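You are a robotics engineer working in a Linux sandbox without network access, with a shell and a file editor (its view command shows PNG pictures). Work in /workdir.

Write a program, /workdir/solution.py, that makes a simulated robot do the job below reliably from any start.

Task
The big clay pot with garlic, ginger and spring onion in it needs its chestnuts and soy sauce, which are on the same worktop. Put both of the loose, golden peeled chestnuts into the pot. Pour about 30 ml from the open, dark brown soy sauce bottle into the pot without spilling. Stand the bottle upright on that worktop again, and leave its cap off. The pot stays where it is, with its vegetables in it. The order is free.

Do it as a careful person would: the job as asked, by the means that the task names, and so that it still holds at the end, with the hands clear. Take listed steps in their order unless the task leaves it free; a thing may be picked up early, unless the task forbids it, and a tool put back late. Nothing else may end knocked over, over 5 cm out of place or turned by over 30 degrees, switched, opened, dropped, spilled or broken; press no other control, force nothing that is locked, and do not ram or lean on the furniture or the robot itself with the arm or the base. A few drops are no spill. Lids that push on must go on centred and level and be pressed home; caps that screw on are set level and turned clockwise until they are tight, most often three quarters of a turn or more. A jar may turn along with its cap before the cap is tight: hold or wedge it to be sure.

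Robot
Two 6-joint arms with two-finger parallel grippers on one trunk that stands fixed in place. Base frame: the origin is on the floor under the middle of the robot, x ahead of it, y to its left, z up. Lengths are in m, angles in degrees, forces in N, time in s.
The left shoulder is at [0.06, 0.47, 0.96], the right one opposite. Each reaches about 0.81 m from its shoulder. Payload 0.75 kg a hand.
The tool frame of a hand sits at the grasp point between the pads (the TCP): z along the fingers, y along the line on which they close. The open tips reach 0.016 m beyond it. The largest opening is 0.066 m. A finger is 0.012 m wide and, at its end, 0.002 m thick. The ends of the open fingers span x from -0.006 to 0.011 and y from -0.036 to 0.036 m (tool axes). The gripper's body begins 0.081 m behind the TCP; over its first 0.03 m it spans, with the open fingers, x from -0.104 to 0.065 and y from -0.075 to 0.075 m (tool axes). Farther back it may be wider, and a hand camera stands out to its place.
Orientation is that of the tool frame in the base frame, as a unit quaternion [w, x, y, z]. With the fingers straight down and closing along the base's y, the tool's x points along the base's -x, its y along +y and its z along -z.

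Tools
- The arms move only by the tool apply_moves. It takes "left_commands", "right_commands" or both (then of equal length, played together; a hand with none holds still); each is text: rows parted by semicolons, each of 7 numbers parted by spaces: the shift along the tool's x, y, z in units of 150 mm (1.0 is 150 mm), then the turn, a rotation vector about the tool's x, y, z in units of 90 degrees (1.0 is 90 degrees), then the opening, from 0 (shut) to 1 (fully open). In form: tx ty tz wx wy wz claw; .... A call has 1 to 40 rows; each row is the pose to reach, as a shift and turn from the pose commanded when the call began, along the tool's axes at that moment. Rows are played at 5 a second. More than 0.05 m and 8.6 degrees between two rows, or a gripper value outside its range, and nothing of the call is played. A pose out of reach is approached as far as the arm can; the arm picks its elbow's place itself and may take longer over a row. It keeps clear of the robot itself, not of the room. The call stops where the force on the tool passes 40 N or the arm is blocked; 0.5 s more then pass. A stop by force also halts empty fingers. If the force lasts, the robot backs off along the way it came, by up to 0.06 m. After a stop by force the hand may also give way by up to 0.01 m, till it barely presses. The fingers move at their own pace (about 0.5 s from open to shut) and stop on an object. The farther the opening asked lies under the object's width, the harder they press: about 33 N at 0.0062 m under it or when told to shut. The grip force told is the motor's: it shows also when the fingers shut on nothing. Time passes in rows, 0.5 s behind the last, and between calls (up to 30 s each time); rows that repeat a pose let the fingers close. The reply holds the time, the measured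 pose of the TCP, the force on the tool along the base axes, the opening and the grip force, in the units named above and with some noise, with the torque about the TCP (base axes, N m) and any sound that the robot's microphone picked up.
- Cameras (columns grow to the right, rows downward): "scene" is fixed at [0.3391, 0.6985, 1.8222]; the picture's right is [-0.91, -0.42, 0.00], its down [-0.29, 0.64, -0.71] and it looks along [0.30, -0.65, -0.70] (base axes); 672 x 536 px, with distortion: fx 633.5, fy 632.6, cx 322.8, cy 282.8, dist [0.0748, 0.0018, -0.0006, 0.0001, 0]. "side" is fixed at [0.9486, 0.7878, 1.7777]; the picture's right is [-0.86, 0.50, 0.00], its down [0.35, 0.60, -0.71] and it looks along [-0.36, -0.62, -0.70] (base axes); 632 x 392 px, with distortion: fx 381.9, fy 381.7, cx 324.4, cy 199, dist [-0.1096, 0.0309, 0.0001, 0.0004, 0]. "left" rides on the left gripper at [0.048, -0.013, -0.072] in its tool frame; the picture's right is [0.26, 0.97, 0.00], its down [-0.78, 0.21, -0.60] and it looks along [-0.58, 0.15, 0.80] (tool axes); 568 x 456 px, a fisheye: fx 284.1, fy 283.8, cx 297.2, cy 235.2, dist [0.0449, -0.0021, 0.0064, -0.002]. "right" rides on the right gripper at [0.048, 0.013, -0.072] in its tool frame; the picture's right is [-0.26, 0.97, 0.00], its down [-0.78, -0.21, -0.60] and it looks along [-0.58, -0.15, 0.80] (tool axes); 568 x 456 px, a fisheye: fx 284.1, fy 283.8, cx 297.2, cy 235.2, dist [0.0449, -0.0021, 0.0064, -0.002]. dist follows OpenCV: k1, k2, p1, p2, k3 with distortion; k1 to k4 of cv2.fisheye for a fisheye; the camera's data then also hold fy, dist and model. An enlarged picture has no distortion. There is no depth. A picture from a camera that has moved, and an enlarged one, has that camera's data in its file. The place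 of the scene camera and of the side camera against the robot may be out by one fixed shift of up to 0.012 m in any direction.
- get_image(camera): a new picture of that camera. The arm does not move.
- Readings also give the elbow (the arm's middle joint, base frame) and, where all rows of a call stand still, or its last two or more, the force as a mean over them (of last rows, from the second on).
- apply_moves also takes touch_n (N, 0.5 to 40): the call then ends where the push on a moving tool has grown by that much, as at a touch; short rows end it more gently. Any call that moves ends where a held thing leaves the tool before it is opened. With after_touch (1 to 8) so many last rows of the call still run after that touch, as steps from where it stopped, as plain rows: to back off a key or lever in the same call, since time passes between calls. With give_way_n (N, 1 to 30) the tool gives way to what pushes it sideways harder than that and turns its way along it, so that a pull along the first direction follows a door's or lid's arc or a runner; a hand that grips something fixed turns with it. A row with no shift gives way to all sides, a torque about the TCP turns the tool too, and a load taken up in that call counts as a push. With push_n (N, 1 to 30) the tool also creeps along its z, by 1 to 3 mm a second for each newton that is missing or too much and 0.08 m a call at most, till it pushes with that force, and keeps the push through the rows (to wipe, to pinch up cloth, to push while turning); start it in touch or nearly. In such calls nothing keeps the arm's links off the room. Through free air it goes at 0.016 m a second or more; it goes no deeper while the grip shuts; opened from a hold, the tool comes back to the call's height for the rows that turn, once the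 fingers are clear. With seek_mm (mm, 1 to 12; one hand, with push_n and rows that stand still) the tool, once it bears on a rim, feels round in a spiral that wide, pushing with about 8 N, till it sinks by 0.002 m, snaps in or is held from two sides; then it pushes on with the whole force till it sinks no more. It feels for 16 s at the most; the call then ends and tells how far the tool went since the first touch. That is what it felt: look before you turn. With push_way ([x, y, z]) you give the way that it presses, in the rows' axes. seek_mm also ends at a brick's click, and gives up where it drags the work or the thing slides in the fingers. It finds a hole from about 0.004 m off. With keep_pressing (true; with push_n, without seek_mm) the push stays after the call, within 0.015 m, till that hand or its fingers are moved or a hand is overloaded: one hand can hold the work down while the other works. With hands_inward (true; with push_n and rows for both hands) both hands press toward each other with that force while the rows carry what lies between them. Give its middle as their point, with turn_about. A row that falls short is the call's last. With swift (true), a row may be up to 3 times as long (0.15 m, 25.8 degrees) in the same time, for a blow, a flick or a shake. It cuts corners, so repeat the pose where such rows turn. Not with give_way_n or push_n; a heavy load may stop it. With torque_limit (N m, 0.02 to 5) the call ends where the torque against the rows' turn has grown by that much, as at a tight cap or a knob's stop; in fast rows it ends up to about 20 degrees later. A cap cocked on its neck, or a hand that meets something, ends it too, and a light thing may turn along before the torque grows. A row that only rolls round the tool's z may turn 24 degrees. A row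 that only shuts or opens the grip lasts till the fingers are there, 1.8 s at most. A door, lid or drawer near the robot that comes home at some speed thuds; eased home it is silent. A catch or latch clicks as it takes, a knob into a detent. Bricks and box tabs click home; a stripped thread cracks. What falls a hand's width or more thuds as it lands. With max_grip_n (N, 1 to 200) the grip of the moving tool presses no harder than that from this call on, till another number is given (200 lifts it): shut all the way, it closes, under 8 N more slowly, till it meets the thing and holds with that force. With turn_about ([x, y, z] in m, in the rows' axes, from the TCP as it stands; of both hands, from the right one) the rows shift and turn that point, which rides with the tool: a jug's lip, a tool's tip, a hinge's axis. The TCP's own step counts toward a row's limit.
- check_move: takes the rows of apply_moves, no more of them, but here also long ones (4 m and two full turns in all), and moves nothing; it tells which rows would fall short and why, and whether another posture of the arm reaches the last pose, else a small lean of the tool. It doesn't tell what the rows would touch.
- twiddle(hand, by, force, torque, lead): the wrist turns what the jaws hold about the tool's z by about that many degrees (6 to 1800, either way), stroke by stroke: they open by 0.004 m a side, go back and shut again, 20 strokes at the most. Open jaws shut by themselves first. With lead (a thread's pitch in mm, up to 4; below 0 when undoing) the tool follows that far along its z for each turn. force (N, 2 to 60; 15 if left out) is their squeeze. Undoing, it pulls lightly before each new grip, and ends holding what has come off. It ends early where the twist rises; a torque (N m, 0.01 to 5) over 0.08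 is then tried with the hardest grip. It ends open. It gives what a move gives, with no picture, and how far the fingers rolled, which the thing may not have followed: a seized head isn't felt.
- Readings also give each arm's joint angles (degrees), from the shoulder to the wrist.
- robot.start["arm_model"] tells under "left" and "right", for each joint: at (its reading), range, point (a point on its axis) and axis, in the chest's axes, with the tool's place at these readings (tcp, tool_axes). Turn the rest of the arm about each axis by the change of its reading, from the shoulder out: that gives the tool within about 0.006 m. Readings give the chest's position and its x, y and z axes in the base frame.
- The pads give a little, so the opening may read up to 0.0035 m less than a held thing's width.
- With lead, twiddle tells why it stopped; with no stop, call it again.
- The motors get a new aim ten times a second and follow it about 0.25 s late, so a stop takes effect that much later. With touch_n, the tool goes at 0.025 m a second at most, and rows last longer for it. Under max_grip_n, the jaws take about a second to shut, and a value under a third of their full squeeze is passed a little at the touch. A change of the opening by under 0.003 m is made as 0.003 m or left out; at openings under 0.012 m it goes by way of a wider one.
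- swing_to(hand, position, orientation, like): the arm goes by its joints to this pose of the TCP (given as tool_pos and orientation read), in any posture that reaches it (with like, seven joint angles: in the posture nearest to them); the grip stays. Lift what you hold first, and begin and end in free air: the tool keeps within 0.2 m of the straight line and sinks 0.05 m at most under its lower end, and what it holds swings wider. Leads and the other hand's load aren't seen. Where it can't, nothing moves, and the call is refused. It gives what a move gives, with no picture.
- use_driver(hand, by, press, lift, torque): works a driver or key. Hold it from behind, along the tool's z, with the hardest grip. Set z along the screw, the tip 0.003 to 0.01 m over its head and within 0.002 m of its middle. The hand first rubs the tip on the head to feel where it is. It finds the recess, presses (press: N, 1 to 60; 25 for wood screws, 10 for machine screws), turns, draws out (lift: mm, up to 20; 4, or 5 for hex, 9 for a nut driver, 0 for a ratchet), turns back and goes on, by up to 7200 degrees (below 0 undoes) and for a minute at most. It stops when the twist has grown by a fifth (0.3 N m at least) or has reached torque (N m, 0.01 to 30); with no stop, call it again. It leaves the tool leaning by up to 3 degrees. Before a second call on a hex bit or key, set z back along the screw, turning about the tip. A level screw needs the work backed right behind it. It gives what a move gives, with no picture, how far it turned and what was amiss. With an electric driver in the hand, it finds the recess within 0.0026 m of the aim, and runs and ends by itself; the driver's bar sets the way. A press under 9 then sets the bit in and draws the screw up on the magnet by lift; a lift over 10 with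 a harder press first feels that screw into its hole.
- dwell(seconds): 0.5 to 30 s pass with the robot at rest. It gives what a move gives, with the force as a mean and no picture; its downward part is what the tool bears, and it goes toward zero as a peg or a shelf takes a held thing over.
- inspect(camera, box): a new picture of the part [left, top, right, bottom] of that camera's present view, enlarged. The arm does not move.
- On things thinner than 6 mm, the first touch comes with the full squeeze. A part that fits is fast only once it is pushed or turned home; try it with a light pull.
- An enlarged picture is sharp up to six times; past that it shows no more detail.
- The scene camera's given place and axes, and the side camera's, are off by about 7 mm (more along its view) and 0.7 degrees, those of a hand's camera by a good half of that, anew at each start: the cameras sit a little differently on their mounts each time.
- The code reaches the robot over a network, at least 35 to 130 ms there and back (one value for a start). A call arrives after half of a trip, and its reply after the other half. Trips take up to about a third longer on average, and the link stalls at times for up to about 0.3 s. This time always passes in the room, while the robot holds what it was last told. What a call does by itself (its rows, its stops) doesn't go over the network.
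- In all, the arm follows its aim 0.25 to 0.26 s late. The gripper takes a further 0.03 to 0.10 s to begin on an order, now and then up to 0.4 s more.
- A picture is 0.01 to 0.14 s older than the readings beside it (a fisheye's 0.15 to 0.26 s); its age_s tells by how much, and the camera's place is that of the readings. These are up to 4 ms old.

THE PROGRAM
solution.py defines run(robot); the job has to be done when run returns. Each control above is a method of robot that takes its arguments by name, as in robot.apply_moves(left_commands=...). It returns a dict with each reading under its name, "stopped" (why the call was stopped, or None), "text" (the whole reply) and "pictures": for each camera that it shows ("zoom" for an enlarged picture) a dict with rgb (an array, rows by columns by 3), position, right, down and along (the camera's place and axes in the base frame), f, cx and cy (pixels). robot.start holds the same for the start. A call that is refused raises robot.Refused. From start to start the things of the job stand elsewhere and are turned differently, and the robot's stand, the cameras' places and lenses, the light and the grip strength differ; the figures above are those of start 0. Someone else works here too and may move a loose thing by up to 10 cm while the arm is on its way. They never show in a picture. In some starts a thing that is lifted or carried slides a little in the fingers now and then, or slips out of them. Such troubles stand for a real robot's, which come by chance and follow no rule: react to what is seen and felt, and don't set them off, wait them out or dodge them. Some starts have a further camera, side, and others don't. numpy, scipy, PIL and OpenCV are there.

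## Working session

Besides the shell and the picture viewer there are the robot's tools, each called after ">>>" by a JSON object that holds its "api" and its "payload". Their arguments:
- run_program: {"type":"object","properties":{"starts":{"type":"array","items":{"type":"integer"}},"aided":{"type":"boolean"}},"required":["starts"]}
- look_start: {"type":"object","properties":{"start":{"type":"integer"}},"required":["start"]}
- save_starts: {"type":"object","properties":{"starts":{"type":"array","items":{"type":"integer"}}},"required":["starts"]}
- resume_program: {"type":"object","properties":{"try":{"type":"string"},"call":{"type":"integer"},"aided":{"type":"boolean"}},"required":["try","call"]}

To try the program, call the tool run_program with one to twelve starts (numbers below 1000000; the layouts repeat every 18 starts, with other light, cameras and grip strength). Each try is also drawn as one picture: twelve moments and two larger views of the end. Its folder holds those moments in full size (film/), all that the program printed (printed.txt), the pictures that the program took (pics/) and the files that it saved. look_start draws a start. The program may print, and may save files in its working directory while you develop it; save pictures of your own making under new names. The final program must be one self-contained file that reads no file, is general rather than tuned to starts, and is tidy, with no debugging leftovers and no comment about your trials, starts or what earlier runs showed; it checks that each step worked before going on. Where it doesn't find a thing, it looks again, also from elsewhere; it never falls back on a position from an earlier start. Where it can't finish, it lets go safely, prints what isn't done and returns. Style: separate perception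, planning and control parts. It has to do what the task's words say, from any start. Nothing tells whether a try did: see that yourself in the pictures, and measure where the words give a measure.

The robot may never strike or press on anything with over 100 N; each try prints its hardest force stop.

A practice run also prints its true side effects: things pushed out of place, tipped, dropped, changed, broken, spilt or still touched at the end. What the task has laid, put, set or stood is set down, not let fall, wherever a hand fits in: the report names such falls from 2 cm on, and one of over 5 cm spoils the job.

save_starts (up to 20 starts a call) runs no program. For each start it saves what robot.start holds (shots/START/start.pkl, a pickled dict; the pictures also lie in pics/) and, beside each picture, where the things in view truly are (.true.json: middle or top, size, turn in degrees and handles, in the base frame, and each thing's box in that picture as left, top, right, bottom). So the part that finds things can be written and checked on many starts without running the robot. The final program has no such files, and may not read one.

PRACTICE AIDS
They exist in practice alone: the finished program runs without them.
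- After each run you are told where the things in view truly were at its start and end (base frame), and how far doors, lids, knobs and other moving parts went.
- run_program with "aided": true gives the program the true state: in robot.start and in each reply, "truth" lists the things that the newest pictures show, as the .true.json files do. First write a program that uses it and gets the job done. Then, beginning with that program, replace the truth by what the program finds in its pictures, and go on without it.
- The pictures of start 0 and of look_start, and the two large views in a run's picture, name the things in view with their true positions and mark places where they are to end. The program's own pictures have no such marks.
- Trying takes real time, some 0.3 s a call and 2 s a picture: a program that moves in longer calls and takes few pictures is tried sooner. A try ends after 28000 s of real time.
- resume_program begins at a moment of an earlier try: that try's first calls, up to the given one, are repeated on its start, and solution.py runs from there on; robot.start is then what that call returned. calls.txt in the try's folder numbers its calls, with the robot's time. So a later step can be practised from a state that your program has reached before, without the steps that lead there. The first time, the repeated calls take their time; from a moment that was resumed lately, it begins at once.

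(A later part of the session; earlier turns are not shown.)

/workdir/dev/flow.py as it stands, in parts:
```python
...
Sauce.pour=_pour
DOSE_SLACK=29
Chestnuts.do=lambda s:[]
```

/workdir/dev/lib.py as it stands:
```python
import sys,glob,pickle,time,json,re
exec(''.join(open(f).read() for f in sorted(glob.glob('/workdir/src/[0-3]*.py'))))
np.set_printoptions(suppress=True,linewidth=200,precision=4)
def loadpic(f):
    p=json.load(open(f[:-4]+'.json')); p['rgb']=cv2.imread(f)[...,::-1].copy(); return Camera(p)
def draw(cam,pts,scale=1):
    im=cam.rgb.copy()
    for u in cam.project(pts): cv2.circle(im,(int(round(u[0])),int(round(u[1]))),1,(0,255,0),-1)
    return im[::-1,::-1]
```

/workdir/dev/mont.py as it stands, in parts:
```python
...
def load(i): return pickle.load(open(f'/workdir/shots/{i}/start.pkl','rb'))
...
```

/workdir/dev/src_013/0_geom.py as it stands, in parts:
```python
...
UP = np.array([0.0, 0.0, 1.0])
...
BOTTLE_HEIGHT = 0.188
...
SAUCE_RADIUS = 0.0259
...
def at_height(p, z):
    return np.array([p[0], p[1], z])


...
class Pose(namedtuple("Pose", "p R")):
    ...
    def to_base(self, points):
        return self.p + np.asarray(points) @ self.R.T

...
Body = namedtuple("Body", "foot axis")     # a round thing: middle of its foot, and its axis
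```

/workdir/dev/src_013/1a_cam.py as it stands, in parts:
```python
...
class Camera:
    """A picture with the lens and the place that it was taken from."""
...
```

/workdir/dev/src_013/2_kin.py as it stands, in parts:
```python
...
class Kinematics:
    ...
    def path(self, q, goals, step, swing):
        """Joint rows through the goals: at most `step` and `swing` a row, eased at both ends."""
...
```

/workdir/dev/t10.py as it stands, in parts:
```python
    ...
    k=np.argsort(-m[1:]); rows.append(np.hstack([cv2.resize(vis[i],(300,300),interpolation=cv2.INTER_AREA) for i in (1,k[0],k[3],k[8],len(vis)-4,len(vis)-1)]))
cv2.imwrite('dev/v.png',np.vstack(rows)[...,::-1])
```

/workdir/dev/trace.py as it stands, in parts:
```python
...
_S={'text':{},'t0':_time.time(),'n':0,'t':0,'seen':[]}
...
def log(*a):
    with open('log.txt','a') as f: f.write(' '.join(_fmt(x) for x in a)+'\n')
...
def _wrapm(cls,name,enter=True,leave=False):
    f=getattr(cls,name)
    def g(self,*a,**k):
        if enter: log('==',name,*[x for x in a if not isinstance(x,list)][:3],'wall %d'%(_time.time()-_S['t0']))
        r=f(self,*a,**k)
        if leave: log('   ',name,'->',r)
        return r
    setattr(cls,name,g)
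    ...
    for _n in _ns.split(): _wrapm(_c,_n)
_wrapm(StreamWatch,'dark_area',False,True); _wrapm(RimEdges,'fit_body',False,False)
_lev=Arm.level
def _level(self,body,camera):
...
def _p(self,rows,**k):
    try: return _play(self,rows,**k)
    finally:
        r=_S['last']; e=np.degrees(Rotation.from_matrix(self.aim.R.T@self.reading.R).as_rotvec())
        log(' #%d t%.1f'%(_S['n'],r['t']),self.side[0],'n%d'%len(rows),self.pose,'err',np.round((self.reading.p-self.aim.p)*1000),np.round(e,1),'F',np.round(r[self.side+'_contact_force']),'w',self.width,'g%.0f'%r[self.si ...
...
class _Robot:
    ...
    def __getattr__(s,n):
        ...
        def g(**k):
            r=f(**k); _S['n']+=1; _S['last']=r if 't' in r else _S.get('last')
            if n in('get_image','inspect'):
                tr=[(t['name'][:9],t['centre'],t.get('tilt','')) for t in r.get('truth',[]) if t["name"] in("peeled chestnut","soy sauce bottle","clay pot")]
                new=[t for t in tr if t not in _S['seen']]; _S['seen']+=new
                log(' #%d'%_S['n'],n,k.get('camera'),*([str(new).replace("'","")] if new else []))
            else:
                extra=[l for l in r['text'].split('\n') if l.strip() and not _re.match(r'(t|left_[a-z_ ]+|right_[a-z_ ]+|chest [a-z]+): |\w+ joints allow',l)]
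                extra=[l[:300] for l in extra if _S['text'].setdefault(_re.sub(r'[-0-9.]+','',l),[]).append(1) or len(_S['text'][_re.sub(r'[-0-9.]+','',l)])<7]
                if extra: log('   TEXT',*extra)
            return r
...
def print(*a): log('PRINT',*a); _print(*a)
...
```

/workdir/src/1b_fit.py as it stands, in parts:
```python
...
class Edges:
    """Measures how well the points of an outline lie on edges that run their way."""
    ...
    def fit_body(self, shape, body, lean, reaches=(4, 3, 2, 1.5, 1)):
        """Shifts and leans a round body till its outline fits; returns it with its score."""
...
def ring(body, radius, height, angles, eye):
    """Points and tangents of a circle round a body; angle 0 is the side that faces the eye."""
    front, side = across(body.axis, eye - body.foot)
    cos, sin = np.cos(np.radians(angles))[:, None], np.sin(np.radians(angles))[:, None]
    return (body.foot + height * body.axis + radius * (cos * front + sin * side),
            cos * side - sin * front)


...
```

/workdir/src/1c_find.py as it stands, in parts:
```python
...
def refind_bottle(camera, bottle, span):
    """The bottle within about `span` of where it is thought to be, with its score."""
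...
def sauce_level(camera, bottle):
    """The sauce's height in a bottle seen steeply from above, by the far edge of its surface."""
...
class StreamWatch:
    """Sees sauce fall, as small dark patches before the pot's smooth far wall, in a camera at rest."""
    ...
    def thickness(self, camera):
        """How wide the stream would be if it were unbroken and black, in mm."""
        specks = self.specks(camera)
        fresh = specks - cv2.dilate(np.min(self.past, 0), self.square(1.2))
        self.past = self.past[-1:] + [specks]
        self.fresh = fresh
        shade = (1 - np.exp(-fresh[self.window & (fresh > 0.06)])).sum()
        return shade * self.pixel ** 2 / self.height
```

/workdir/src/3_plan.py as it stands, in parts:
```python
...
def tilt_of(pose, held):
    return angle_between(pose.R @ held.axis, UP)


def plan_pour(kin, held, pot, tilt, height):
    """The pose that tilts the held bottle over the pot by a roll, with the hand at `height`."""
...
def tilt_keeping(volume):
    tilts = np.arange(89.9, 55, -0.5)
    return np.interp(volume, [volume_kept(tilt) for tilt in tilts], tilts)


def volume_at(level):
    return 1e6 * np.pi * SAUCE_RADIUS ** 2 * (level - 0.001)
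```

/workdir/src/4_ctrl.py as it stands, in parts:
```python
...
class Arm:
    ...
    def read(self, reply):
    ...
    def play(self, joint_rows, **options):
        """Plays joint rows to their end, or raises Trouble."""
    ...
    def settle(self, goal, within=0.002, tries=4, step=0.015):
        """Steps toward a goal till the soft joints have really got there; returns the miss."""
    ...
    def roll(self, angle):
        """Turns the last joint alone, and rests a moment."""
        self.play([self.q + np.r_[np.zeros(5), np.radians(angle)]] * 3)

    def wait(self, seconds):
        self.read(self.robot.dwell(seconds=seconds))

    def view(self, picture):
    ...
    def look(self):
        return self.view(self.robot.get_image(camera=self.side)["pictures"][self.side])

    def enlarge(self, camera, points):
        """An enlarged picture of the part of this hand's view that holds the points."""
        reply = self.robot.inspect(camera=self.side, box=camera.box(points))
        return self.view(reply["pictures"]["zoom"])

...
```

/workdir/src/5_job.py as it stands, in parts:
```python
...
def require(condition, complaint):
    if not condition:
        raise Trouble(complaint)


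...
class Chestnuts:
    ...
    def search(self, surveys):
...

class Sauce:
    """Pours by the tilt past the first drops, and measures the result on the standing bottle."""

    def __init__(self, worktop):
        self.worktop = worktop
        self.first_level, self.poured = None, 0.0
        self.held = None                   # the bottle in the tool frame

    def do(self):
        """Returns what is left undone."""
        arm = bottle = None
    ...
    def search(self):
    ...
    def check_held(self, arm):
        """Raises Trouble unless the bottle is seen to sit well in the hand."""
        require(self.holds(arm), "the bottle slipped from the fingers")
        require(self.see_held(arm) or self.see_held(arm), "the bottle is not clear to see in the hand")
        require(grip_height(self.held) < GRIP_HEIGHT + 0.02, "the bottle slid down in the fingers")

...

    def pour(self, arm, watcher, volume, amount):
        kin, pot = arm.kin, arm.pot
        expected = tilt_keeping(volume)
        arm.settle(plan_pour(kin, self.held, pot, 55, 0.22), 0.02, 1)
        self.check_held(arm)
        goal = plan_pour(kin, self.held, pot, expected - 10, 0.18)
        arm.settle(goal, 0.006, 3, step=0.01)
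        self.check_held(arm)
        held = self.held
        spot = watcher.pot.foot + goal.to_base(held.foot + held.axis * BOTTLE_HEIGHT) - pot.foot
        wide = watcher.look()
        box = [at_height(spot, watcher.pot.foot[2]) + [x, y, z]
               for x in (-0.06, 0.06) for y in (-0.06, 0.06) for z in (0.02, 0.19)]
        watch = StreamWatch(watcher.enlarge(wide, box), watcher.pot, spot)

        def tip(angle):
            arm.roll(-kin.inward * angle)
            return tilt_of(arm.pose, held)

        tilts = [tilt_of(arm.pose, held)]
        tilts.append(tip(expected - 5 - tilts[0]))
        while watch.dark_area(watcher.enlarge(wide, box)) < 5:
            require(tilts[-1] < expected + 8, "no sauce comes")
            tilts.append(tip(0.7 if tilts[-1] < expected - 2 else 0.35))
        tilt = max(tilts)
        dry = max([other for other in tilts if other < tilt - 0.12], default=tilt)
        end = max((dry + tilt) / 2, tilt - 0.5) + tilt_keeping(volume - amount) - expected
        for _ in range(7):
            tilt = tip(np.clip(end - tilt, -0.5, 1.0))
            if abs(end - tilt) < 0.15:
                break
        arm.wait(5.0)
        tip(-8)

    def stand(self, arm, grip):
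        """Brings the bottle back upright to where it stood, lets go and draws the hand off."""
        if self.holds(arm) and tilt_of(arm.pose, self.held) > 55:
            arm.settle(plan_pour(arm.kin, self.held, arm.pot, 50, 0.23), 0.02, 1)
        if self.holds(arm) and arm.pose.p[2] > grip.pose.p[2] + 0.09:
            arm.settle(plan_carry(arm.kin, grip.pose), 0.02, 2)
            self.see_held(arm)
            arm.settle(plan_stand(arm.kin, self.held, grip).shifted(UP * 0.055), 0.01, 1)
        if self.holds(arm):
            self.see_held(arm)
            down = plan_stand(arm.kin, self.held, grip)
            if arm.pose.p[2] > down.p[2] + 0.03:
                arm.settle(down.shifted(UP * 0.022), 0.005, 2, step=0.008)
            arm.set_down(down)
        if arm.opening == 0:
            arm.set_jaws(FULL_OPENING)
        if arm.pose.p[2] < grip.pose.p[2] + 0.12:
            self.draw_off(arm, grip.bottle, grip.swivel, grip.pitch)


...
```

```bash
cd /workdir && python3 - <<'E'
import re
s=open('src/5_job.py').read()
a=s.index('    def pour(self, arm, watcher, volume, amount):'); b=s.index('    def stand(self, arm, grip):')
s=s[:a]+'''    def pour(self, arm, watcher, volume, amount):
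        """Tips the bottle over the pot, little by little, till `amount` has run out of it."""
        kin, pot = arm.kin, arm.pot
        brim = tilt_keeping(volume)
        arm.settle(plan_pour(kin, self.held, pot, 55, 0.22), 0.02, 1)
        self.check_held(arm)
        goal = plan_pour(kin, self.held, pot, brim - 10, 0.18)
        arm.settle(goal, 0.006, 3, step=0.01)
        self.check_held(arm)
        mouth = goal.to_base(self.held.foot + self.held.axis * BOTTLE_HEIGHT)
        meter = FlowMeter(watcher, mouth + watcher.pot.foot - pot.foot, arm.reply["t"])

        def tip(angle):
            arm.roll(-kin.inward * angle)
            meter.update(arm.reply["t"])
            return tilt_of(arm.pose, self.held)

        def drain(tilt):
            for _ in range(10):
                if meter.flow < 0.3:
                    break
                tilt = tip(0)
            return tilt

        tilt = tip(brim - 5 - tilt_of(arm.pose, self.held))
        while meter.total < 1:
            require(tilt < brim + 8, "no sauce comes")
            tilt = tip(0.5)
        tilt = drain(tilt)
        end = tilt + tilt_keeping(volume - amount) - tilt_keeping(volume - meter.total)
        for _ in range(8):
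            if end - tilt < 0.2:
                break
            tilt = tip(min(end - tilt, 0.5))
        drain(tip(0))
        arm.roll(kin.inward * 8)

'''+s[b:]
s=s.replace('''class Sauce:
    """Pours by the tilt past the first drops, and measures the result on the standing bottle."""
''','''class FlowMeter:
    """Adds up the sauce that a hand at rest sees fall from the bottle's mouth."""

    GLANCES = 4
    RATE = 8.6                             # ml a second for each mm of the stream's thickness

    def __init__(self, watcher, mouth, time):
        self.watcher, self.wide = watcher, watcher.look()
        self.box = [at_height(mouth, watcher.pot.foot[2]) + [x, y, z]
                    for x in (-0.05, 0.05) for y in (-0.05, 0.05) for z in (0.02, 0.15)]
        self.watch = StreamWatch(self.glance(), watcher.pot, mouth)
        self.flow, self.total, self.time = 0.0, 0.0, time

    def glance(self):
        return self.watcher.enlarge(self.wide, self.box)

    def update(self, time):
        flow = self.RATE * np.mean([self.watch.thickness(self.glance()) for _ in range(self.GLANCES)])
        self.total += (self.flow + flow) / 2 * (time - self.time)
        self.flow, self.time = flow, time


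class Sauce:
    """Meters the sauce as it falls, and measures the result on the standing bottle."""
''')
open('src/5_job.py','w').write(s)
s=open('src/4_ctrl.py').read()
s=s.replace('''        """Turns the last joint alone, and rests a moment."""
        self.play([self.q + np.r_[np.zeros(5), np.radians(angle)]] * 3)

    def wait(self, seconds):
        self.read(self.robot.dwell(seconds=seconds))
''','''        """Turns the last joint alone."""
        self.play([self.q + np.r_[np.zeros(5), np.radians(angle)]])
''')
open('src/4_ctrl.py','w').write(s)
s=open('src/1c_find.py').read()
s=s.replace("self.past = self.past[-1:] + [specks]\n        self.fresh = fresh\n","self.past = self.past[-7:] + [specks]\n")
open('src/1c_find.py','w').write(s)
s=open('dev/trace.py').read()
s=s.replace("_wrapm(StreamWatch,'dark_area',False,True); _wrapm(RimEdges,'fit_body',False,False)\n","""import pickle as _pk
_sw,_th,_up=StreamWatch.__init__,StreamWatch.thickness,FlowMeter.update
def _sw2(self,camera,pot,spot):
    _sw(self,camera,pot,spot); _S.setdefault('flows',[]).append(dict(pot=tuple(pot),spot=spot,cam=dict(camera.__dict__,rgb=None),n=[_S['n']],t=[],tilt=[],m=[]))
def _th2(self,camera):
    r=_th(self,camera); f=_S['flows'][-1]; f['n'].append(_S['n']); f['m'].append(r); return r
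def _up2(self,time):
    _S['quiet']=True; _up(self,time); _S['quiet']=False; f=_S['flows'][-1]; f['t'].append(time); f['tilt'].append(_S['T']); log('    flow %.1f total %.1f'%(self.flow,self.total)); _pk.dump(_S['flows'],open('flow.pkl','wb'))
StreamWatch.__init__,StreamWatch.thickness,FlowMeter.update=_sw2,_th2,_up2
""")
s=s.replace("        r=_S['last']; e=","        if _S.get('sauce') and _S['sauce'].held: _S['T']=tilt_of(self.pose,_S['sauce'].held)\n        r=_S['last']; e=")
s=s.replace("                log(' #%d'%_S['n'],n,k.get('camera')","                if not _S.get('quiet'): log(' #%d'%_S['n'],n,k.get('camera')")
s=s.replace("*[x for x in a if not isinstance(x,list)][:3]","*[x for x in a if not isinstance(x,list)][:4]")
open('dev/trace.py','w').write(s)
open('dev/flow.py','w').write("\nDOSE_SLACK=29\nChestnuts.do=lambda s:[]\n")
E
grep -n "wait(" src/*.py; ./mk.sh dev/trace.py dev/flow.py; ls runs/016_start109/pics | head -20; head -30 runs/016_start109/calls.txt | cut -c1-150
```

```text
000_left.json
000_left.png
000_right.json
000_right.png
000_scene.json
000_scene.png
000_side.json
000_side.png
002_right.json
002_right.png
004_right.json
004_right.png
007_right.json
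007_right.png
009_right.json
009_right.png
010_zoom.json
010_zoom.png
012_right.json
012_right.png
1 2.6 s apply_moves
2 2.6 s get_image
3 4.0 s apply_moves
4 4.1 s get_image
5 7.8 s apply_moves
6 7.9 s get_image
7 10.4 s apply_moves
8 10.4 s get_image
9 11.2 s inspect
10 12.2 s apply_moves
11 12.2 s get_image
12 12.8 s inspect
13 16.6 s apply_moves
14 16.6 s get_image
15 19.1 s apply_moves
16 19.2 s get_image
17 21.7 s apply_moves
18 21.7 s get_image
19 25.8 s apply_moves
20 26.5 s apply_moves
21 26.6 s get_image
22 29.1 s apply_moves
23 29.8 s apply_moves
24 29.9 s get_image
25 32.1 s apply_moves
26 32.2 s get_image
27 33.9 s apply_moves
28 36.1 s apply_moves
29 36.1 s get_image
30 40.8 s apply_moves
```

>>> {"api": "run_program", "payload": {"starts": [114,117,120,123], "aided": true}}

```text
start 114: the program ran to its end; ended at 146 s after 211 calls; force stops 0; side effects: none; picture: runs/017_start114/film.png
truly, at the start (base frame, m): peeled chestnut middle [0.542, 0.3, 0.921], turned -16.0 degrees; clay pot middle [0.62, 0.02, 0.965], turned 180.0 degrees; peeled chestnut middle [0.651, 0.276, 0.921], turned 65.0 degrees; soy sauce bottle middle [0.522, -0.208, 1.004], turned -3.0 degrees; sink unit worktop top [0.808, 0.033, 0.91], turned -90.0 degrees; rear left burner knob middle [0.413, -0.521, 0.866], turned to 0.0 degrees (shut 0.0, open 270.0); front left burner knob middle [0.413, -0.404, 0.866], turned to 0.0 degrees (shut 0.0, open 270.0); oven dial middle [0.413, -0.658, 0.866], turned to 0.0 degrees (shut 0.0, open 270.0); medium burner cap middle [0.598, -0.428, 0.918], turned -180.0 degrees; garlic clove middle [0.576, 0.076, 0.926], turned 111.0 degrees; ginger slice middle [0.57, 0.051, 0.924], turned 180.0 degrees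; spring onion piece middle [0.557, 0.017, 0.926], turned -113.0 degrees; ginger slice middle [0.607, 0.109, 0.935], turned 169.0 degrees; spring onion piece middle [0.568, 0.028, 0.927], turned -107.0 degrees; spring onion piece middle [0.607, 0.09, 0.931], turned 5.0 degrees; spring onion piece middle [0.585, 0.037, 0.928], turned 61.0 degrees
truly, at the end (base frame, m): peeled chestnut middle [0.542, 0.3, 0.921], turned -16.0 degrees; clay pot middle [0.62, 0.02, 0.965], turned 180.0 degrees; peeled chestnut middle [0.651, 0.276, 0.921], turned 65.0 degrees; soy sauce bottle middle [0.523, -0.206, 1.004], turned -11.0 degrees; sink unit worktop top [0.808, 0.033, 0.91], turned -90.0 degrees; rear left burner knob middle [0.413, -0.521, 0.866], turned to 0.0 degrees (shut 0.0, open 270.0); front left burner knob middle [0.413, -0.404, 0.866], turned to 0.0 degrees (shut 0.0, open 270.0); oven dial middle [0.413, -0.658, 0.866], turned to 0.0 degrees (shut 0.0, open 270.0); medium burner cap middle [0.598, -0.428, 0.918], turned -180.0 degrees; garlic clove middle [0.572, 0.08, 0.927], turned -119.0 degrees; spring onion piece middle [0.574, 0.036, 0.927], turned 52.0 degrees; spring onion piece middle [0.597, 0.081, 0.929], turned 41.0 degrees; spring onion piece middle [0.551, -0.007, 0.926], turned 114.0 degrees; ginger slice middle [0.604, 0.098, 0.929], turned 156.0 degrees; spring onion piece middle [0.564, -0.004, 0.93], turned -54.0 degrees; spring onion piece middle [0.6, 0.064, 0.933], turned 101.0 degrees
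truly, parts that move: rear left burner knob turns from 0 (shut) to 270 (open) degrees: 0 at the start, 0 to 0 on the way, 0 at the end; front left burner knob turns from 0 (shut) to 270 (open) degrees: 0 at the start, 0 to 0 on the way, 0 at the end; oven dial turns from 0 (shut) to 270 (open) degrees: 0 at the start, 0 to 0 on the way, 0 at the end; kettle switch turns from 0 (shut) to 14 (open) degrees: 0 at the start, 0 to 0 on the way, 0 at the end
about 30 ml of sauce poured
Done.

start 117: the program ran to its end; ended at 156 s after 192 calls; force stops 0; side effects: none; picture: runs/017_start117/film.png
truly, at the start (base frame, m): peeled chestnut middle [0.563, 0.282, 0.921], turned 140.0 degrees; clay pot middle [0.62, 0.02, 0.965], turned 180.0 degrees; peeled chestnut middle [0.636, 0.303, 0.921], turned -25.0 degrees; soy sauce bottle middle [0.627, -0.248, 1.004], turned 7.0 degrees; sink unit worktop top [0.808, 0.033, 0.91], turned -90.0 degrees; rear left burner knob middle [0.413, -0.521, 0.866], turned to 0.0 degrees (shut 0.0, open 270.0); front left burner knob middle [0.413, -0.404, 0.866], turned to 0.0 degrees (shut 0.0, open 270.0); oven dial middle [0.413, -0.658, 0.866], turned to 0.0 degrees (shut 0.0, open 270.0); medium burner cap middle [0.598, -0.428, 0.918], turned -180.0 degrees; spring onion piece middle [0.557, 0.017, 0.926], turned -113.0 degrees; ginger slice middle [0.57, 0.051, 0.924], turned 180.0 degrees; garlic clove middle [0.576, 0.076, 0.926], turned 111.0 degrees; spring onion piece middle [0.568, 0.028, 0.927], turned -107.0 degrees; spring onion piece middle [0.585, 0.037, 0.928], turned 61.0 degrees; ginger slice middle [0.607, 0.109, 0.935], turned 169.0 degrees; spring onion piece middle [0.607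, 0.09, 0.931], turned 5.0 degrees
truly, at the end (base frame, m): peeled chestnut middle [0.563, 0.282, 0.921], turned 140.0 degrees; clay pot middle [0.62, 0.02, 0.965], turned 180.0 degrees; peeled chestnut middle [0.636, 0.303, 0.921], turned -25.0 degrees; soy sauce bottle middle [0.629, -0.246, 1.004], turned 6.0 degrees; sink unit worktop top [0.808, 0.033, 0.91], turned -90.0 degrees; rear left burner knob middle [0.413, -0.521, 0.866], turned to 0.0 degrees (shut 0.0, open 270.0); front left burner knob middle [0.413, -0.404, 0.866], turned to 0.0 degrees (shut 0.0, open 270.0); oven dial middle [0.413, -0.658, 0.866], turned to 0.0 degrees (shut 0.0, open 270.0); medium burner cap middle [0.598, -0.428, 0.918], turned -180.0 degrees; garlic clove middle [0.56, 0.068, 0.926], turned -156.0 degrees; spring onion piece middle [0.546, -0.001, 0.926], turned -69.0 degrees; ginger slice middle [0.566, 0.034, 0.926], turned -145.0 degrees; rear right burner knob middle [0.413, -0.795, 0.866], turned to 0.0 degrees (shut 0.0, open 270.0)
truly, parts that move: rear left burner knob turns from 0 (shut) to 270 (open) degrees: 0 at the start, 0 to 0 on the way, 0 at the end; front left burner knob turns from 0 (shut) to 270 (open) degrees: 0 at the start, 0 to 0 on the way, 0 at the end; oven dial turns from 0 (shut) to 270 (open) degrees: 0 at the start, 0 to 0 on the way, 0 at the end; kettle switch turns from 0 (shut) to 14 (open) degrees: 0 at the start, 0 to 0 on the way, 0 at the end; rear right burner knob turns from 0 (shut) to 270 (open) degrees: 0 at the start, 0 to 0 on the way, 0 at the end
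about 21 ml of sauce poured
Done.

start 120: the program ran to its end; ended at 152 s after 223 calls; force stops 0; side effects: none; picture: runs/017_start120/film.png
truly, at the start (base frame, m): peeled chestnut middle [0.571, 0.247, 0.921], turned 80.0 degrees; clay pot middle [0.62, 0.02, 0.965], turned 180.0 degrees; peeled chestnut middle [0.653, 0.323, 0.921], turned 151.0 degrees; soy sauce bottle middle [0.592, -0.208, 1.004], turned -93.0 degrees; sink unit worktop top [0.808, 0.033, 0.91], turned -90.0 degrees; rear left burner knob middle [0.413, -0.521, 0.866], turned to 0.0 degrees (shut 0.0, open 270.0); front left burner knob middle [0.413, -0.404, 0.866], turned to 0.0 degrees (shut 0.0, open 270.0); oven dial middle [0.413, -0.658, 0.866], turned to 0.0 degrees (shut 0.0, open 270.0); medium burner cap middle [0.598, -0.428, 0.918], turned -180.0 degrees
truly, at the end (base frame, m): peeled chestnut middle [0.571, 0.247, 0.921], turned 80.0 degrees; clay pot middle [0.62, 0.02, 0.965], turned 180.0 degrees; peeled chestnut middle [0.653, 0.323, 0.921], turned 151.0 degrees; soy sauce bottle middle [0.595, -0.206, 1.004], turned -86.0 degrees; sink unit worktop top [0.808, 0.033, 0.91], turned -90.0 degrees; rear left burner knob middle [0.413, -0.521, 0.866], turned to 0.0 degrees (shut 0.0, open 270.0); front left burner knob middle [0.413, -0.404, 0.866], turned to 0.0 degrees (shut 0.0, open 270.0); oven dial middle [0.413, -0.658, 0.866], turned to 0.0 degrees (shut 0.0, open 270.0); medium burner cap middle [0.598, -0.428, 0.918], turned -180.0 degrees
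truly, parts that move: rear left burner knob turns from 0 (shut) to 270 (open) degrees: 0 at the start, 0 to 0 on the way, 0 at the end; front left burner knob turns from 0 (shut) to 270 (open) degrees: 0 at the start, 0 to 0 on the way, 0 at the end; oven dial turns from 0 (shut) to 270 (open) degrees: 0 at the start, 0 to 0 on the way, 0 at the end; kettle switch turns from 0 (shut) to 14 (open) degrees: 0 at the start, 0 to 0 on the way, 0 at the end
about 28 ml of sauce poured
Done.

start 123: the program ran to its end; ended at 143 s after 165 calls; force stops 0; side effects: none; picture: runs/017_start123/film.png
truly, at the start (base frame, m): peeled chestnut middle [0.615, 0.276, 0.921], turned 9.0 degrees; clay pot middle [0.62, -0.03, 0.965], turned 180.0 degrees; peeled chestnut middle [0.515, 0.207, 0.921], turned -125.0 degrees; soy sauce bottle middle [0.527, -0.268, 1.004], turned 137.0 degrees; sink unit worktop top [0.808, -0.017, 0.91], turned -90.0 degrees; front left burner knob middle [0.413, -0.454, 0.866], turned to 0.0 degrees (shut 0.0, open 270.0); rear left burner knob middle [0.413, -0.571, 0.866], turned to 0.0 degrees (shut 0.0, open 270.0); medium burner cap middle [0.598, -0.478, 0.918], turned -180.0 degrees; oven dial middle [0.413, -0.708, 0.866], turned to 0.0 degrees (shut 0.0, open 270.0)
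truly, at the end (base frame, m): peeled chestnut middle [0.615, 0.276, 0.921], turned 9.0 degrees; clay pot middle [0.62, -0.03, 0.965], turned 180.0 degrees; peeled chestnut middle [0.515, 0.207, 0.921], turned -125.0 degrees; soy sauce bottle middle [0.53, -0.266, 1.004], turned 136.0 degrees; sink unit worktop top [0.808, -0.017, 0.91], turned -90.0 degrees; front left burner knob middle [0.413, -0.454, 0.866], turned to 0.0 degrees (shut 0.0, open 270.0); rear left burner knob middle [0.413, -0.571, 0.866], turned to 0.0 degrees (shut 0.0, open 270.0); medium burner cap middle [0.598, -0.478, 0.918], turned -180.0 degrees; oven dial middle [0.413, -0.708, 0.866], turned to 0.0 degrees (shut 0.0, open 270.0)
truly, parts that move: front left burner knob turns from 0 (shut) to 270 (open) degrees: 0 at the start, 0 to 0 on the way, 0 at the end; rear left burner knob turns from 0 (shut) to 270 (open) degrees: 0 at the start, 0 to 0 on the way, 0 at the end; oven dial turns from 0 (shut) to 270 (open) degrees: 0 at the start, 0 to 0 on the way, 0 at the end
about 18 ml of sauce poured
Done.
```

```bash
cd /workdir && cat > dev/flowlib.py <<'E'
exec(open('/workdir/dev/lib.py').read())
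def load_flows(d,pics=True):
    out=[]
    if not os.path.exists(d+'/flow.pkl'): return out
    txt=open(d+'/log.txt').read()
    times={int(l.split()[0]):float(l.split()[1]) for l in open(d+'/calls.txt') if l[0].isdigit()}
    gauges=[[float(x) for x in re.findall(r'sauce_level ([\d.]+)',p)] for p in txt.split('== gauge')[1:]]
    for i,rec in enumerate(pickle.load(open(d+'/flow.pkl','rb'))):
        rec['pot']=Body(*rec['pot']); rec['times']=np.array([times.get(n,0) for n in rec['n']])
        rec['levels']=gauges
        if pics:
            rec['cams']=[]
            for n in rec['n']:
                c=Camera.__new__(Camera); c.__dict__.update(rec['cam']); c.rgb=cv2.imread(picfile(d,n))[...,::-1].copy(); rec['cams'].append(c)
        out.append(rec)
    return out
import os
def picfile(d,n):
    calls=[l.split() for l in open(d+'/calls.txt') if l[0].isdigit()]
    k=sum(c[3] in('get_image','inspect') for c in calls[:n])
    return sorted(f for f in glob.glob(d+'/pics/*.png') if not os.path.basename(f).startswith('000'))[k-1]
E
cat > dev/t11.py <<'E'
exec(open('/workdir/dev/flowlib.py').read())
for d in sorted(sum([glob.glob('runs/'+a+'*') for a in sys.argv[1:]],[])):
  for r in load_flows(d,False):
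    m=np.array(r['m']).reshape(len(r['t']),-1); L=r['levels']; v0=volume_at(np.mean(L[0])); got=v0-volume_at(np.mean(L[-1])); e=tilt_keeping(v0)
    I=np.trapezoid(m.mean(1),r['t']); off=max(r['tilt'])-tilt_keeping(v0-got)
    print(d,L,'got %.1f int %.2f ratio %.1f off %.2f cycle %.2f'%(got,I,got/I,off,np.diff(r['t']).mean()))
    print('   '+' '.join('%.1f:%s'%(t-e-off,'/'.join('%.0f'%(100*x) for x in mm) if mm.max()>.005 else 0) for t,mm in zip(r['tilt'],m)))
E
python3 dev/t11.py 017; sed -n 60,72p runs/017_start123/calls.txt
```

```text
runs/017_start114 [[0.0712, 0.0708], [0.057, 0.0564]] got 30.1 int 3.24 ratio 9.3 off 2.20 cycle 1.18
   -7.7:0 -6.9:0 -6.3:0 -5.8:0 -5.2:0 -5.1:0 -4.9:0 -4.2:0 -3.6:0 -3.0:0 -2.5:0 -1.8:0 -1.8:0 -1.5:0 -1.0:0 -0.4:4/1/2/13 0.3:8/0/0/46 0.2:22/15/25/21 0.2:48/6/19/40 0.3:2/3/36/6 0.3:5/10/2/0 0.3:11/0/0/0 0.7:4/2/8/0 1.3:6/6/3/31 1.3:32/18/12/44 2.0:37/108/77/87 2.0:52/52/28/24 2.0:16/14/13/26 2.0:37/4/22/5 2.0:0/1/1/0
runs/017_start117 [[0.0892, 0.0892], [0.0794, 0.0794]] got 20.7 int 4.90 ratio 4.2 off 1.06 cycle 1.54
   -6.1:0 -5.7:0 -5.2:0 -5.1:0 -4.4:0 -4.1:0/0/0/1 -3.4:0 -2.8:0 -2.6:0 -2.1:0 -1.8:0 -1.0:0 -0.3:0 -0.4:0 0.1:0 0.8:33/22/42/143 0.8:56/108/34/46 0.7:42/36/6/23 0.6:6/0/6/0 1.4:37/28/55/101 1.4:65/37/33/21 1.4:19/64/59/15 1.4:13/1/1/8 1.5:18/1/31/26 1.5:0/10/17/16 1.5:1/0/1/1
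runs/017_start120 [[0.0732, 0.0732], [0.0596, 0.06]] got 28.2 int 4.54 ratio 6.2 off 1.81 cycle 1.25
   -7.7:0 -7.0:0 -6.3:0 -6.3:0 -5.3:0 -5.0:0 -4.8:0 -4.0:0 -3.7:0 -3.1:0 -2.6:0 -2.2:0 -1.6:0 -1.3:0 -0.7:0 -0.2:0/4/4/0 0.3:0/28/16/35 0.3:16/3/5/20 0.3:15/18/12/22 0.3:16/2/4/7 0.3:13/8/18/7 0.3:5/32/26/0 0.3:0 0.8:0/0/2/0 0.8:47/36/102/40 1.4:33/35/35/67 1.8:39/80/76/79 1.8:15/64/55/26 1.8:36/39/16/15 1.8:21/52/50/26 1.8:20/18/0/10 1.9:0/0/1/0
runs/017_start123 [[0.0772, 0.0766], [0.069, 0.068]] got 17.7 int 3.56 ratio 5.0 off 1.83 cycle 1.45
   -7.5:0 -6.8:0 -6.6:0 -5.8:0 -5.3:0 -4.5:0 -3.9:0 -3.7:0 -3.5:0 -2.8:0 -2.3:0 -1.6:0 -1.1:0 -0.9:0 -0.3:4/24/7/19 -0.3:23/49/16/24 -0.3:0 0.5:15/50/25/76 1.2:135/118/203/100 1.1:29/7/35/34 1.1:7/0/0/7
60 76.4 s inspect
61 76.6 s inspect
62 76.7 s inspect
63 76.9 s inspect
64 77.8 s apply_moves
65 77.8 s inspect
66 78.0 s inspect
67 78.2 s inspect
68 78.3 s inspect
69 79.4 s apply_moves
70 79.7 s inspect
71 79.8 s inspect
72 79.9 s inspect
```

```bash
cd /workdir && cat > dev/t12.py <<'E'
exec(open('/workdir/dev/flowlib.py').read())
rows=[]
for d in sorted(sum([glob.glob('runs/'+a+'*') for a in sys.argv[1:]],[])):
  for r in load_flows(d):
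    W=StreamWatch(r['cams'][0],r['pot'],r['spot']); m=np.array(r['m']); k=np.argsort(-m)
    print(d,W.pixel,W.height,r['cams'][0].size)
    vis=[]
    for i in (k[0],k[2],k[6],k[12],k[18]):
        v=r['cams'][i+1].rgb.copy(); cv2.drawContours(v,cv2.findContours(W.window.astype(np.uint8),cv2.RETR_LIST,cv2.CHAIN_APPROX_NONE)[0],-1,(0,255,0),1)
        v=cv2.resize(v[::-1,::-1],(330,330),interpolation=cv2.INTER_AREA); cv2.putText(v,'%.2f'%m[i],(5,20),0,.6,(255,255,255),2); vis.append(v)
    rows.append(np.hstack(vis))
cv2.imwrite('dev/v.png',np.vstack(rows)[...,::-1])
E
python3 dev/t12.py 017
```

```text
runs/017_start114 0.38760787396762814 49.470231205990316 [568 568]
runs/017_start117 0.3781287516407408 48.806684784214376 [568 568]
runs/017_start120 0.39174800722034747 51.624212659334034 [568 568]
runs/017_start123 0.37329145871029035 45.37122468035596 [568 568]
```

View /workdir/dev/v.png

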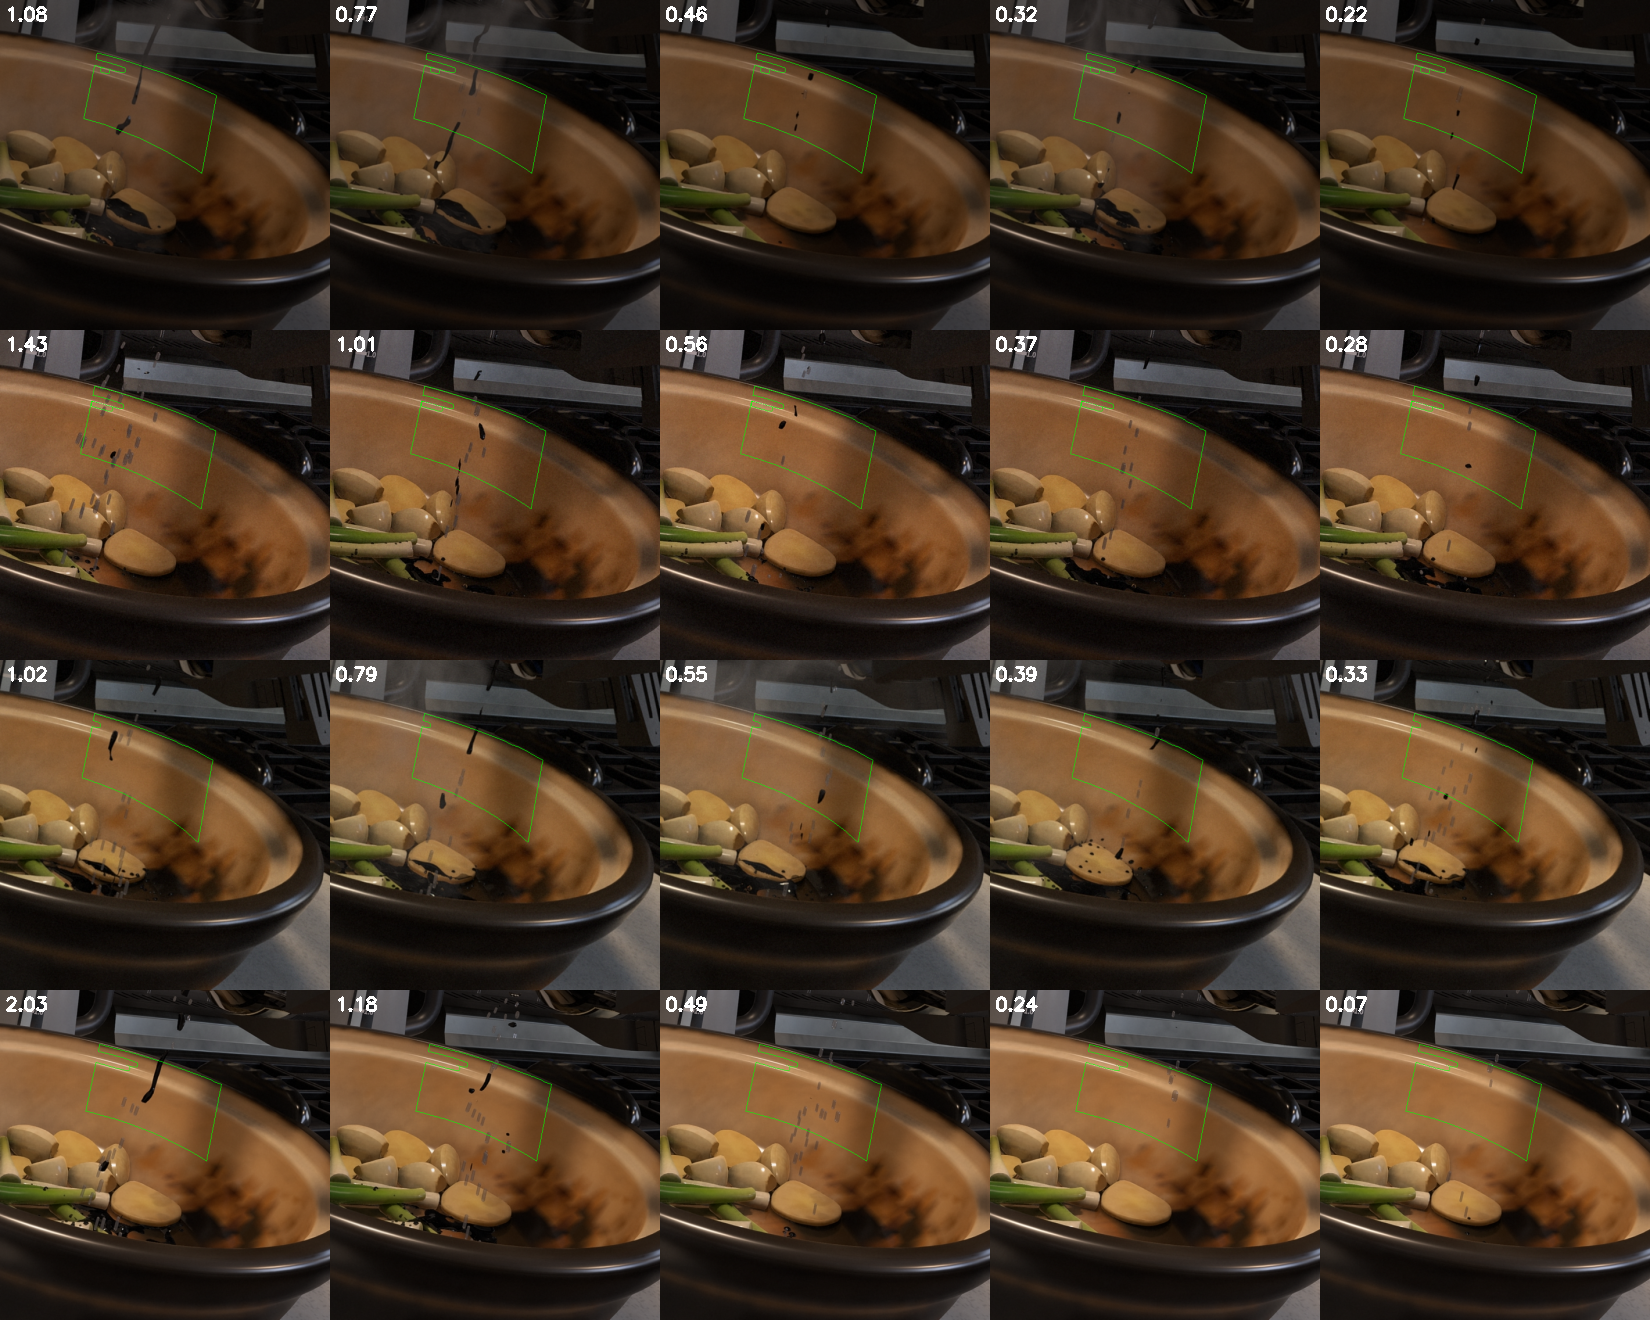

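```bash
cd /workdir && cat dev/pours.py; cat > dev/t13.py <<'E'
exec(open('/workdir/dev/flowlib.py').read())
for d in sorted(glob.glob('runs/0*')):
    if not os.path.exists(d+'/log.txt'): continue
    txt=open(d+'/log.txt').read()
    parts=txt.split('== gauge')[1:]
    for a,b in zip(parts,parts[1:]):
        if '== pour' not in a: continue
        la,lb=[[float(x) for x in re.findall(r'sauce_level ([\d.]+)',p)] for p in (a,b)]
        if not la or not lb: continue
        v0,v1=volume_at(np.median(la)),volume_at(np.median(lb)); e=tilt_keeping(v0)
        seg=a.split('== pour')[1].split('== stand')[0]
        rows=[]
        for l in seg.split('\n'):
            m=re.match(r' #\d+ t([\d.]+) .* T([\d.]+)',l)
            if m: rows.append([float(m[1]),float(m[2])-e,0])
            m=re.search(r'dark_area -> ([\d.]+)',l)
            if m and rows: rows[-1][2]=float(m[1])/10
            m=re.search(r'flow ([\d.]+)',l)
            if m and rows: rows[-1][2]=float(m[1])*2
        if not rows: continue
        rows=np.array(rows); wet=np.nonzero(rows[:,2]>=.5)[0]; top=rows[:,1].max()
        print(d[5:],'lv %.1f brim %.1f got %.1f'%(np.median(la)*1000,e,v0-v1),'dry/wet %.2f %.2f'%(rows[wet[0]-1,1],rows[wet[0],1]) if len(wet) else '', 'end %.2f off %.2f'%(top,top+e-tilt_keeping(v1)))
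E
python3 dev/t13.py; python3 - <<'E'
exec(open('/workdir/dev/lib.py').read())
for v in (100,120,140,160,180): print(v,tilt_keeping(v),30/(tilt_keeping(v-30)-tilt_keeping(v)))
E
```

```text
# pours.py RUNGLOB : tilt:area sequences and levels of every pour
import sys,re,glob
exec(open('/workdir/dev/lib.py').read())
for d in sorted(glob.glob('/workdir/runs/'+sys.argv[1]+'*')):
    seq=None; lev=[]
    for l in open(d+'/log.txt'):
        if l.startswith('== pour'):
            v=float(l.split()[4]); seq=[]; print('\n',d[14:],'vol %.1f exp %.2f'%(v,tilt_keeping(v)),end=': '); last=None
        elif l.startswith('== stand') and seq is not None:
            k=[i for i,s in enumerate(seq) if ':' in s]
            print(' '.join(s for i,s in enumerate(seq) if (k and i>=k[-1]-3) or (':' in s and not s.endswith(':0'))),end=' => '); seq=None
        elif seq is not None:
            m=re.search(r' T([\d.]+)',l)
            if m: seq.append(m.group(1))
            m=re.search(r'dark_area -> ([\d.]+)',l)
            if m and seq: seq[-1]+=':%.0f'%float(m.group(1))
        else:
            m=re.search(r'sauce_level ([\d.]+)',l)
            if m: print('%.1f'%volume_at(float(m.group(1))),end=' ')
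    print()
013_start0 lv 72.8 brim 83.5 got 35.8 dry/wet 0.05 0.51 end 3.46 off 1.03
014_start110 lv 70.8 brim 83.8 got 24.0 dry/wet 0.75 0.99 end 3.39 off 1.77
014_start111 lv 75.9 brim 83.0 got 27.6 dry/wet 1.47 1.90 end 3.59 off 1.71
014_start122 lv 75.8 brim 83.0 got 0.0 dry/wet -9.65 -5.53 end -3.88 off -3.88
014_start122 lv 75.8 brim 83.0 got 19.4 dry/wet -0.72 0.14 end 2.10 off 0.78
014_start122 lv 66.6 brim 84.4 got 0.0 dry/wet -4.65 -3.57 end -3.14 off -3.14
014_start122 lv 66.6 brim 84.4 got 0.0 dry/wet -3.33 -2.49 end -2.32 off -2.32
014_start122 lv 66.6 brim 84.4 got 0.2 dry/wet -5.87 -4.81 end -4.65 off -4.66
014_start122 lv 66.5 brim 84.4 got 0.0 dry/wet -4.56 -4.20 end -3.58 off -3.58
014_start122 lv 66.5 brim 84.4 got 0.0 dry/wet -9.73 -5.39 end -5.22 off -5.22
014_start124 lv 79.2 brim 82.6 got 35.8 dry/wet 1.76 2.56 end 4.25 off 1.82
016_start109 lv 86.0 brim 81.6 got 43.6  end 3.32 off 0.33
016_start111 lv 75.6 brim 83.1 got 27.4  end 3.74 off 1.88
017_start114 lv 71.0 brim 83.7 got 30.1 dry/wet 1.23 1.78 end 4.24 off 2.20
017_start117 lv 89.2 brim 81.1 got 20.7 dry/wet 1.18 1.84 end 2.52 off 1.06
017_start120 lv 73.2 brim 83.4 got 28.2 dry/wet 1.57 2.11 end 3.72 off 1.80
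017_start123 lv 76.9 brim 82.9 got 17.7 dry/wet 0.95 1.53 end 3.03 off 1.82
100 86.9683301459827 14.054730797649146
120 85.60075489872634 14.531045546187242
140 84.24747183371262 14.750079198308624
160 82.88747823975673 14.733975508230706
180 81.49430554128843 14.455720922252038
```

```bash
cd /workdir && cat > dev/t14.py <<'E'
exec(open('/workdir/dev/flowlib.py').read())
rows=[]
for d in sorted(sum([glob.glob('runs/'+a+'*') for a in sys.argv[1:]],[])):
    txt=open(d+'/log.txt').read(); vis=[]
    for m in re.finditer(r'level right Body\(\[([^]]*)\][^\n]*\n #(\d+) inspect right[^\n]*\n\s+sauce_level (\S+)',txt):
        foot=np.array(m[1].split(),float); n=int(m[2]); f=picfile(d,n); wide=loadpic(picfile(d,n-1)); c=loadpic(f)
        b,s=refind_bottle(wide,Body(foot,UP),0.04); b,s=Edges(c).fit_body(bottle_outline,b,.03,(8,6,4,3,2,1.5,1)); lv=sauce_level(c,b)
        c.rgb=(255*(c.rgb/255.)**.6).astype(np.uint8)
        v=draw(c,ring(b,SAUCE_RADIUS,lv or 0.05,np.linspace(90,270,13),c.position)[0]).copy(); v=cv2.resize(v,(round(v.shape[1]*568/v.shape[0]),568))
        cv2.putText(v,'%s %.1f'%(m[3],(lv or 0)*1000),(5,20),0,.6,(255,255,0),2); vis.append(v)
    rows.append(np.hstack(vis[:4]))
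w=max(r.shape[1] for r in rows)
cv2.imwrite('dev/v.png',np.vstack([np.pad(r,((0,0),(0,w-r.shape[1]),(0,0))) for r in rows])[...,::-1])
E
python3 dev/t14.py 016_start109 017_start117
```

```text
(no output)
```

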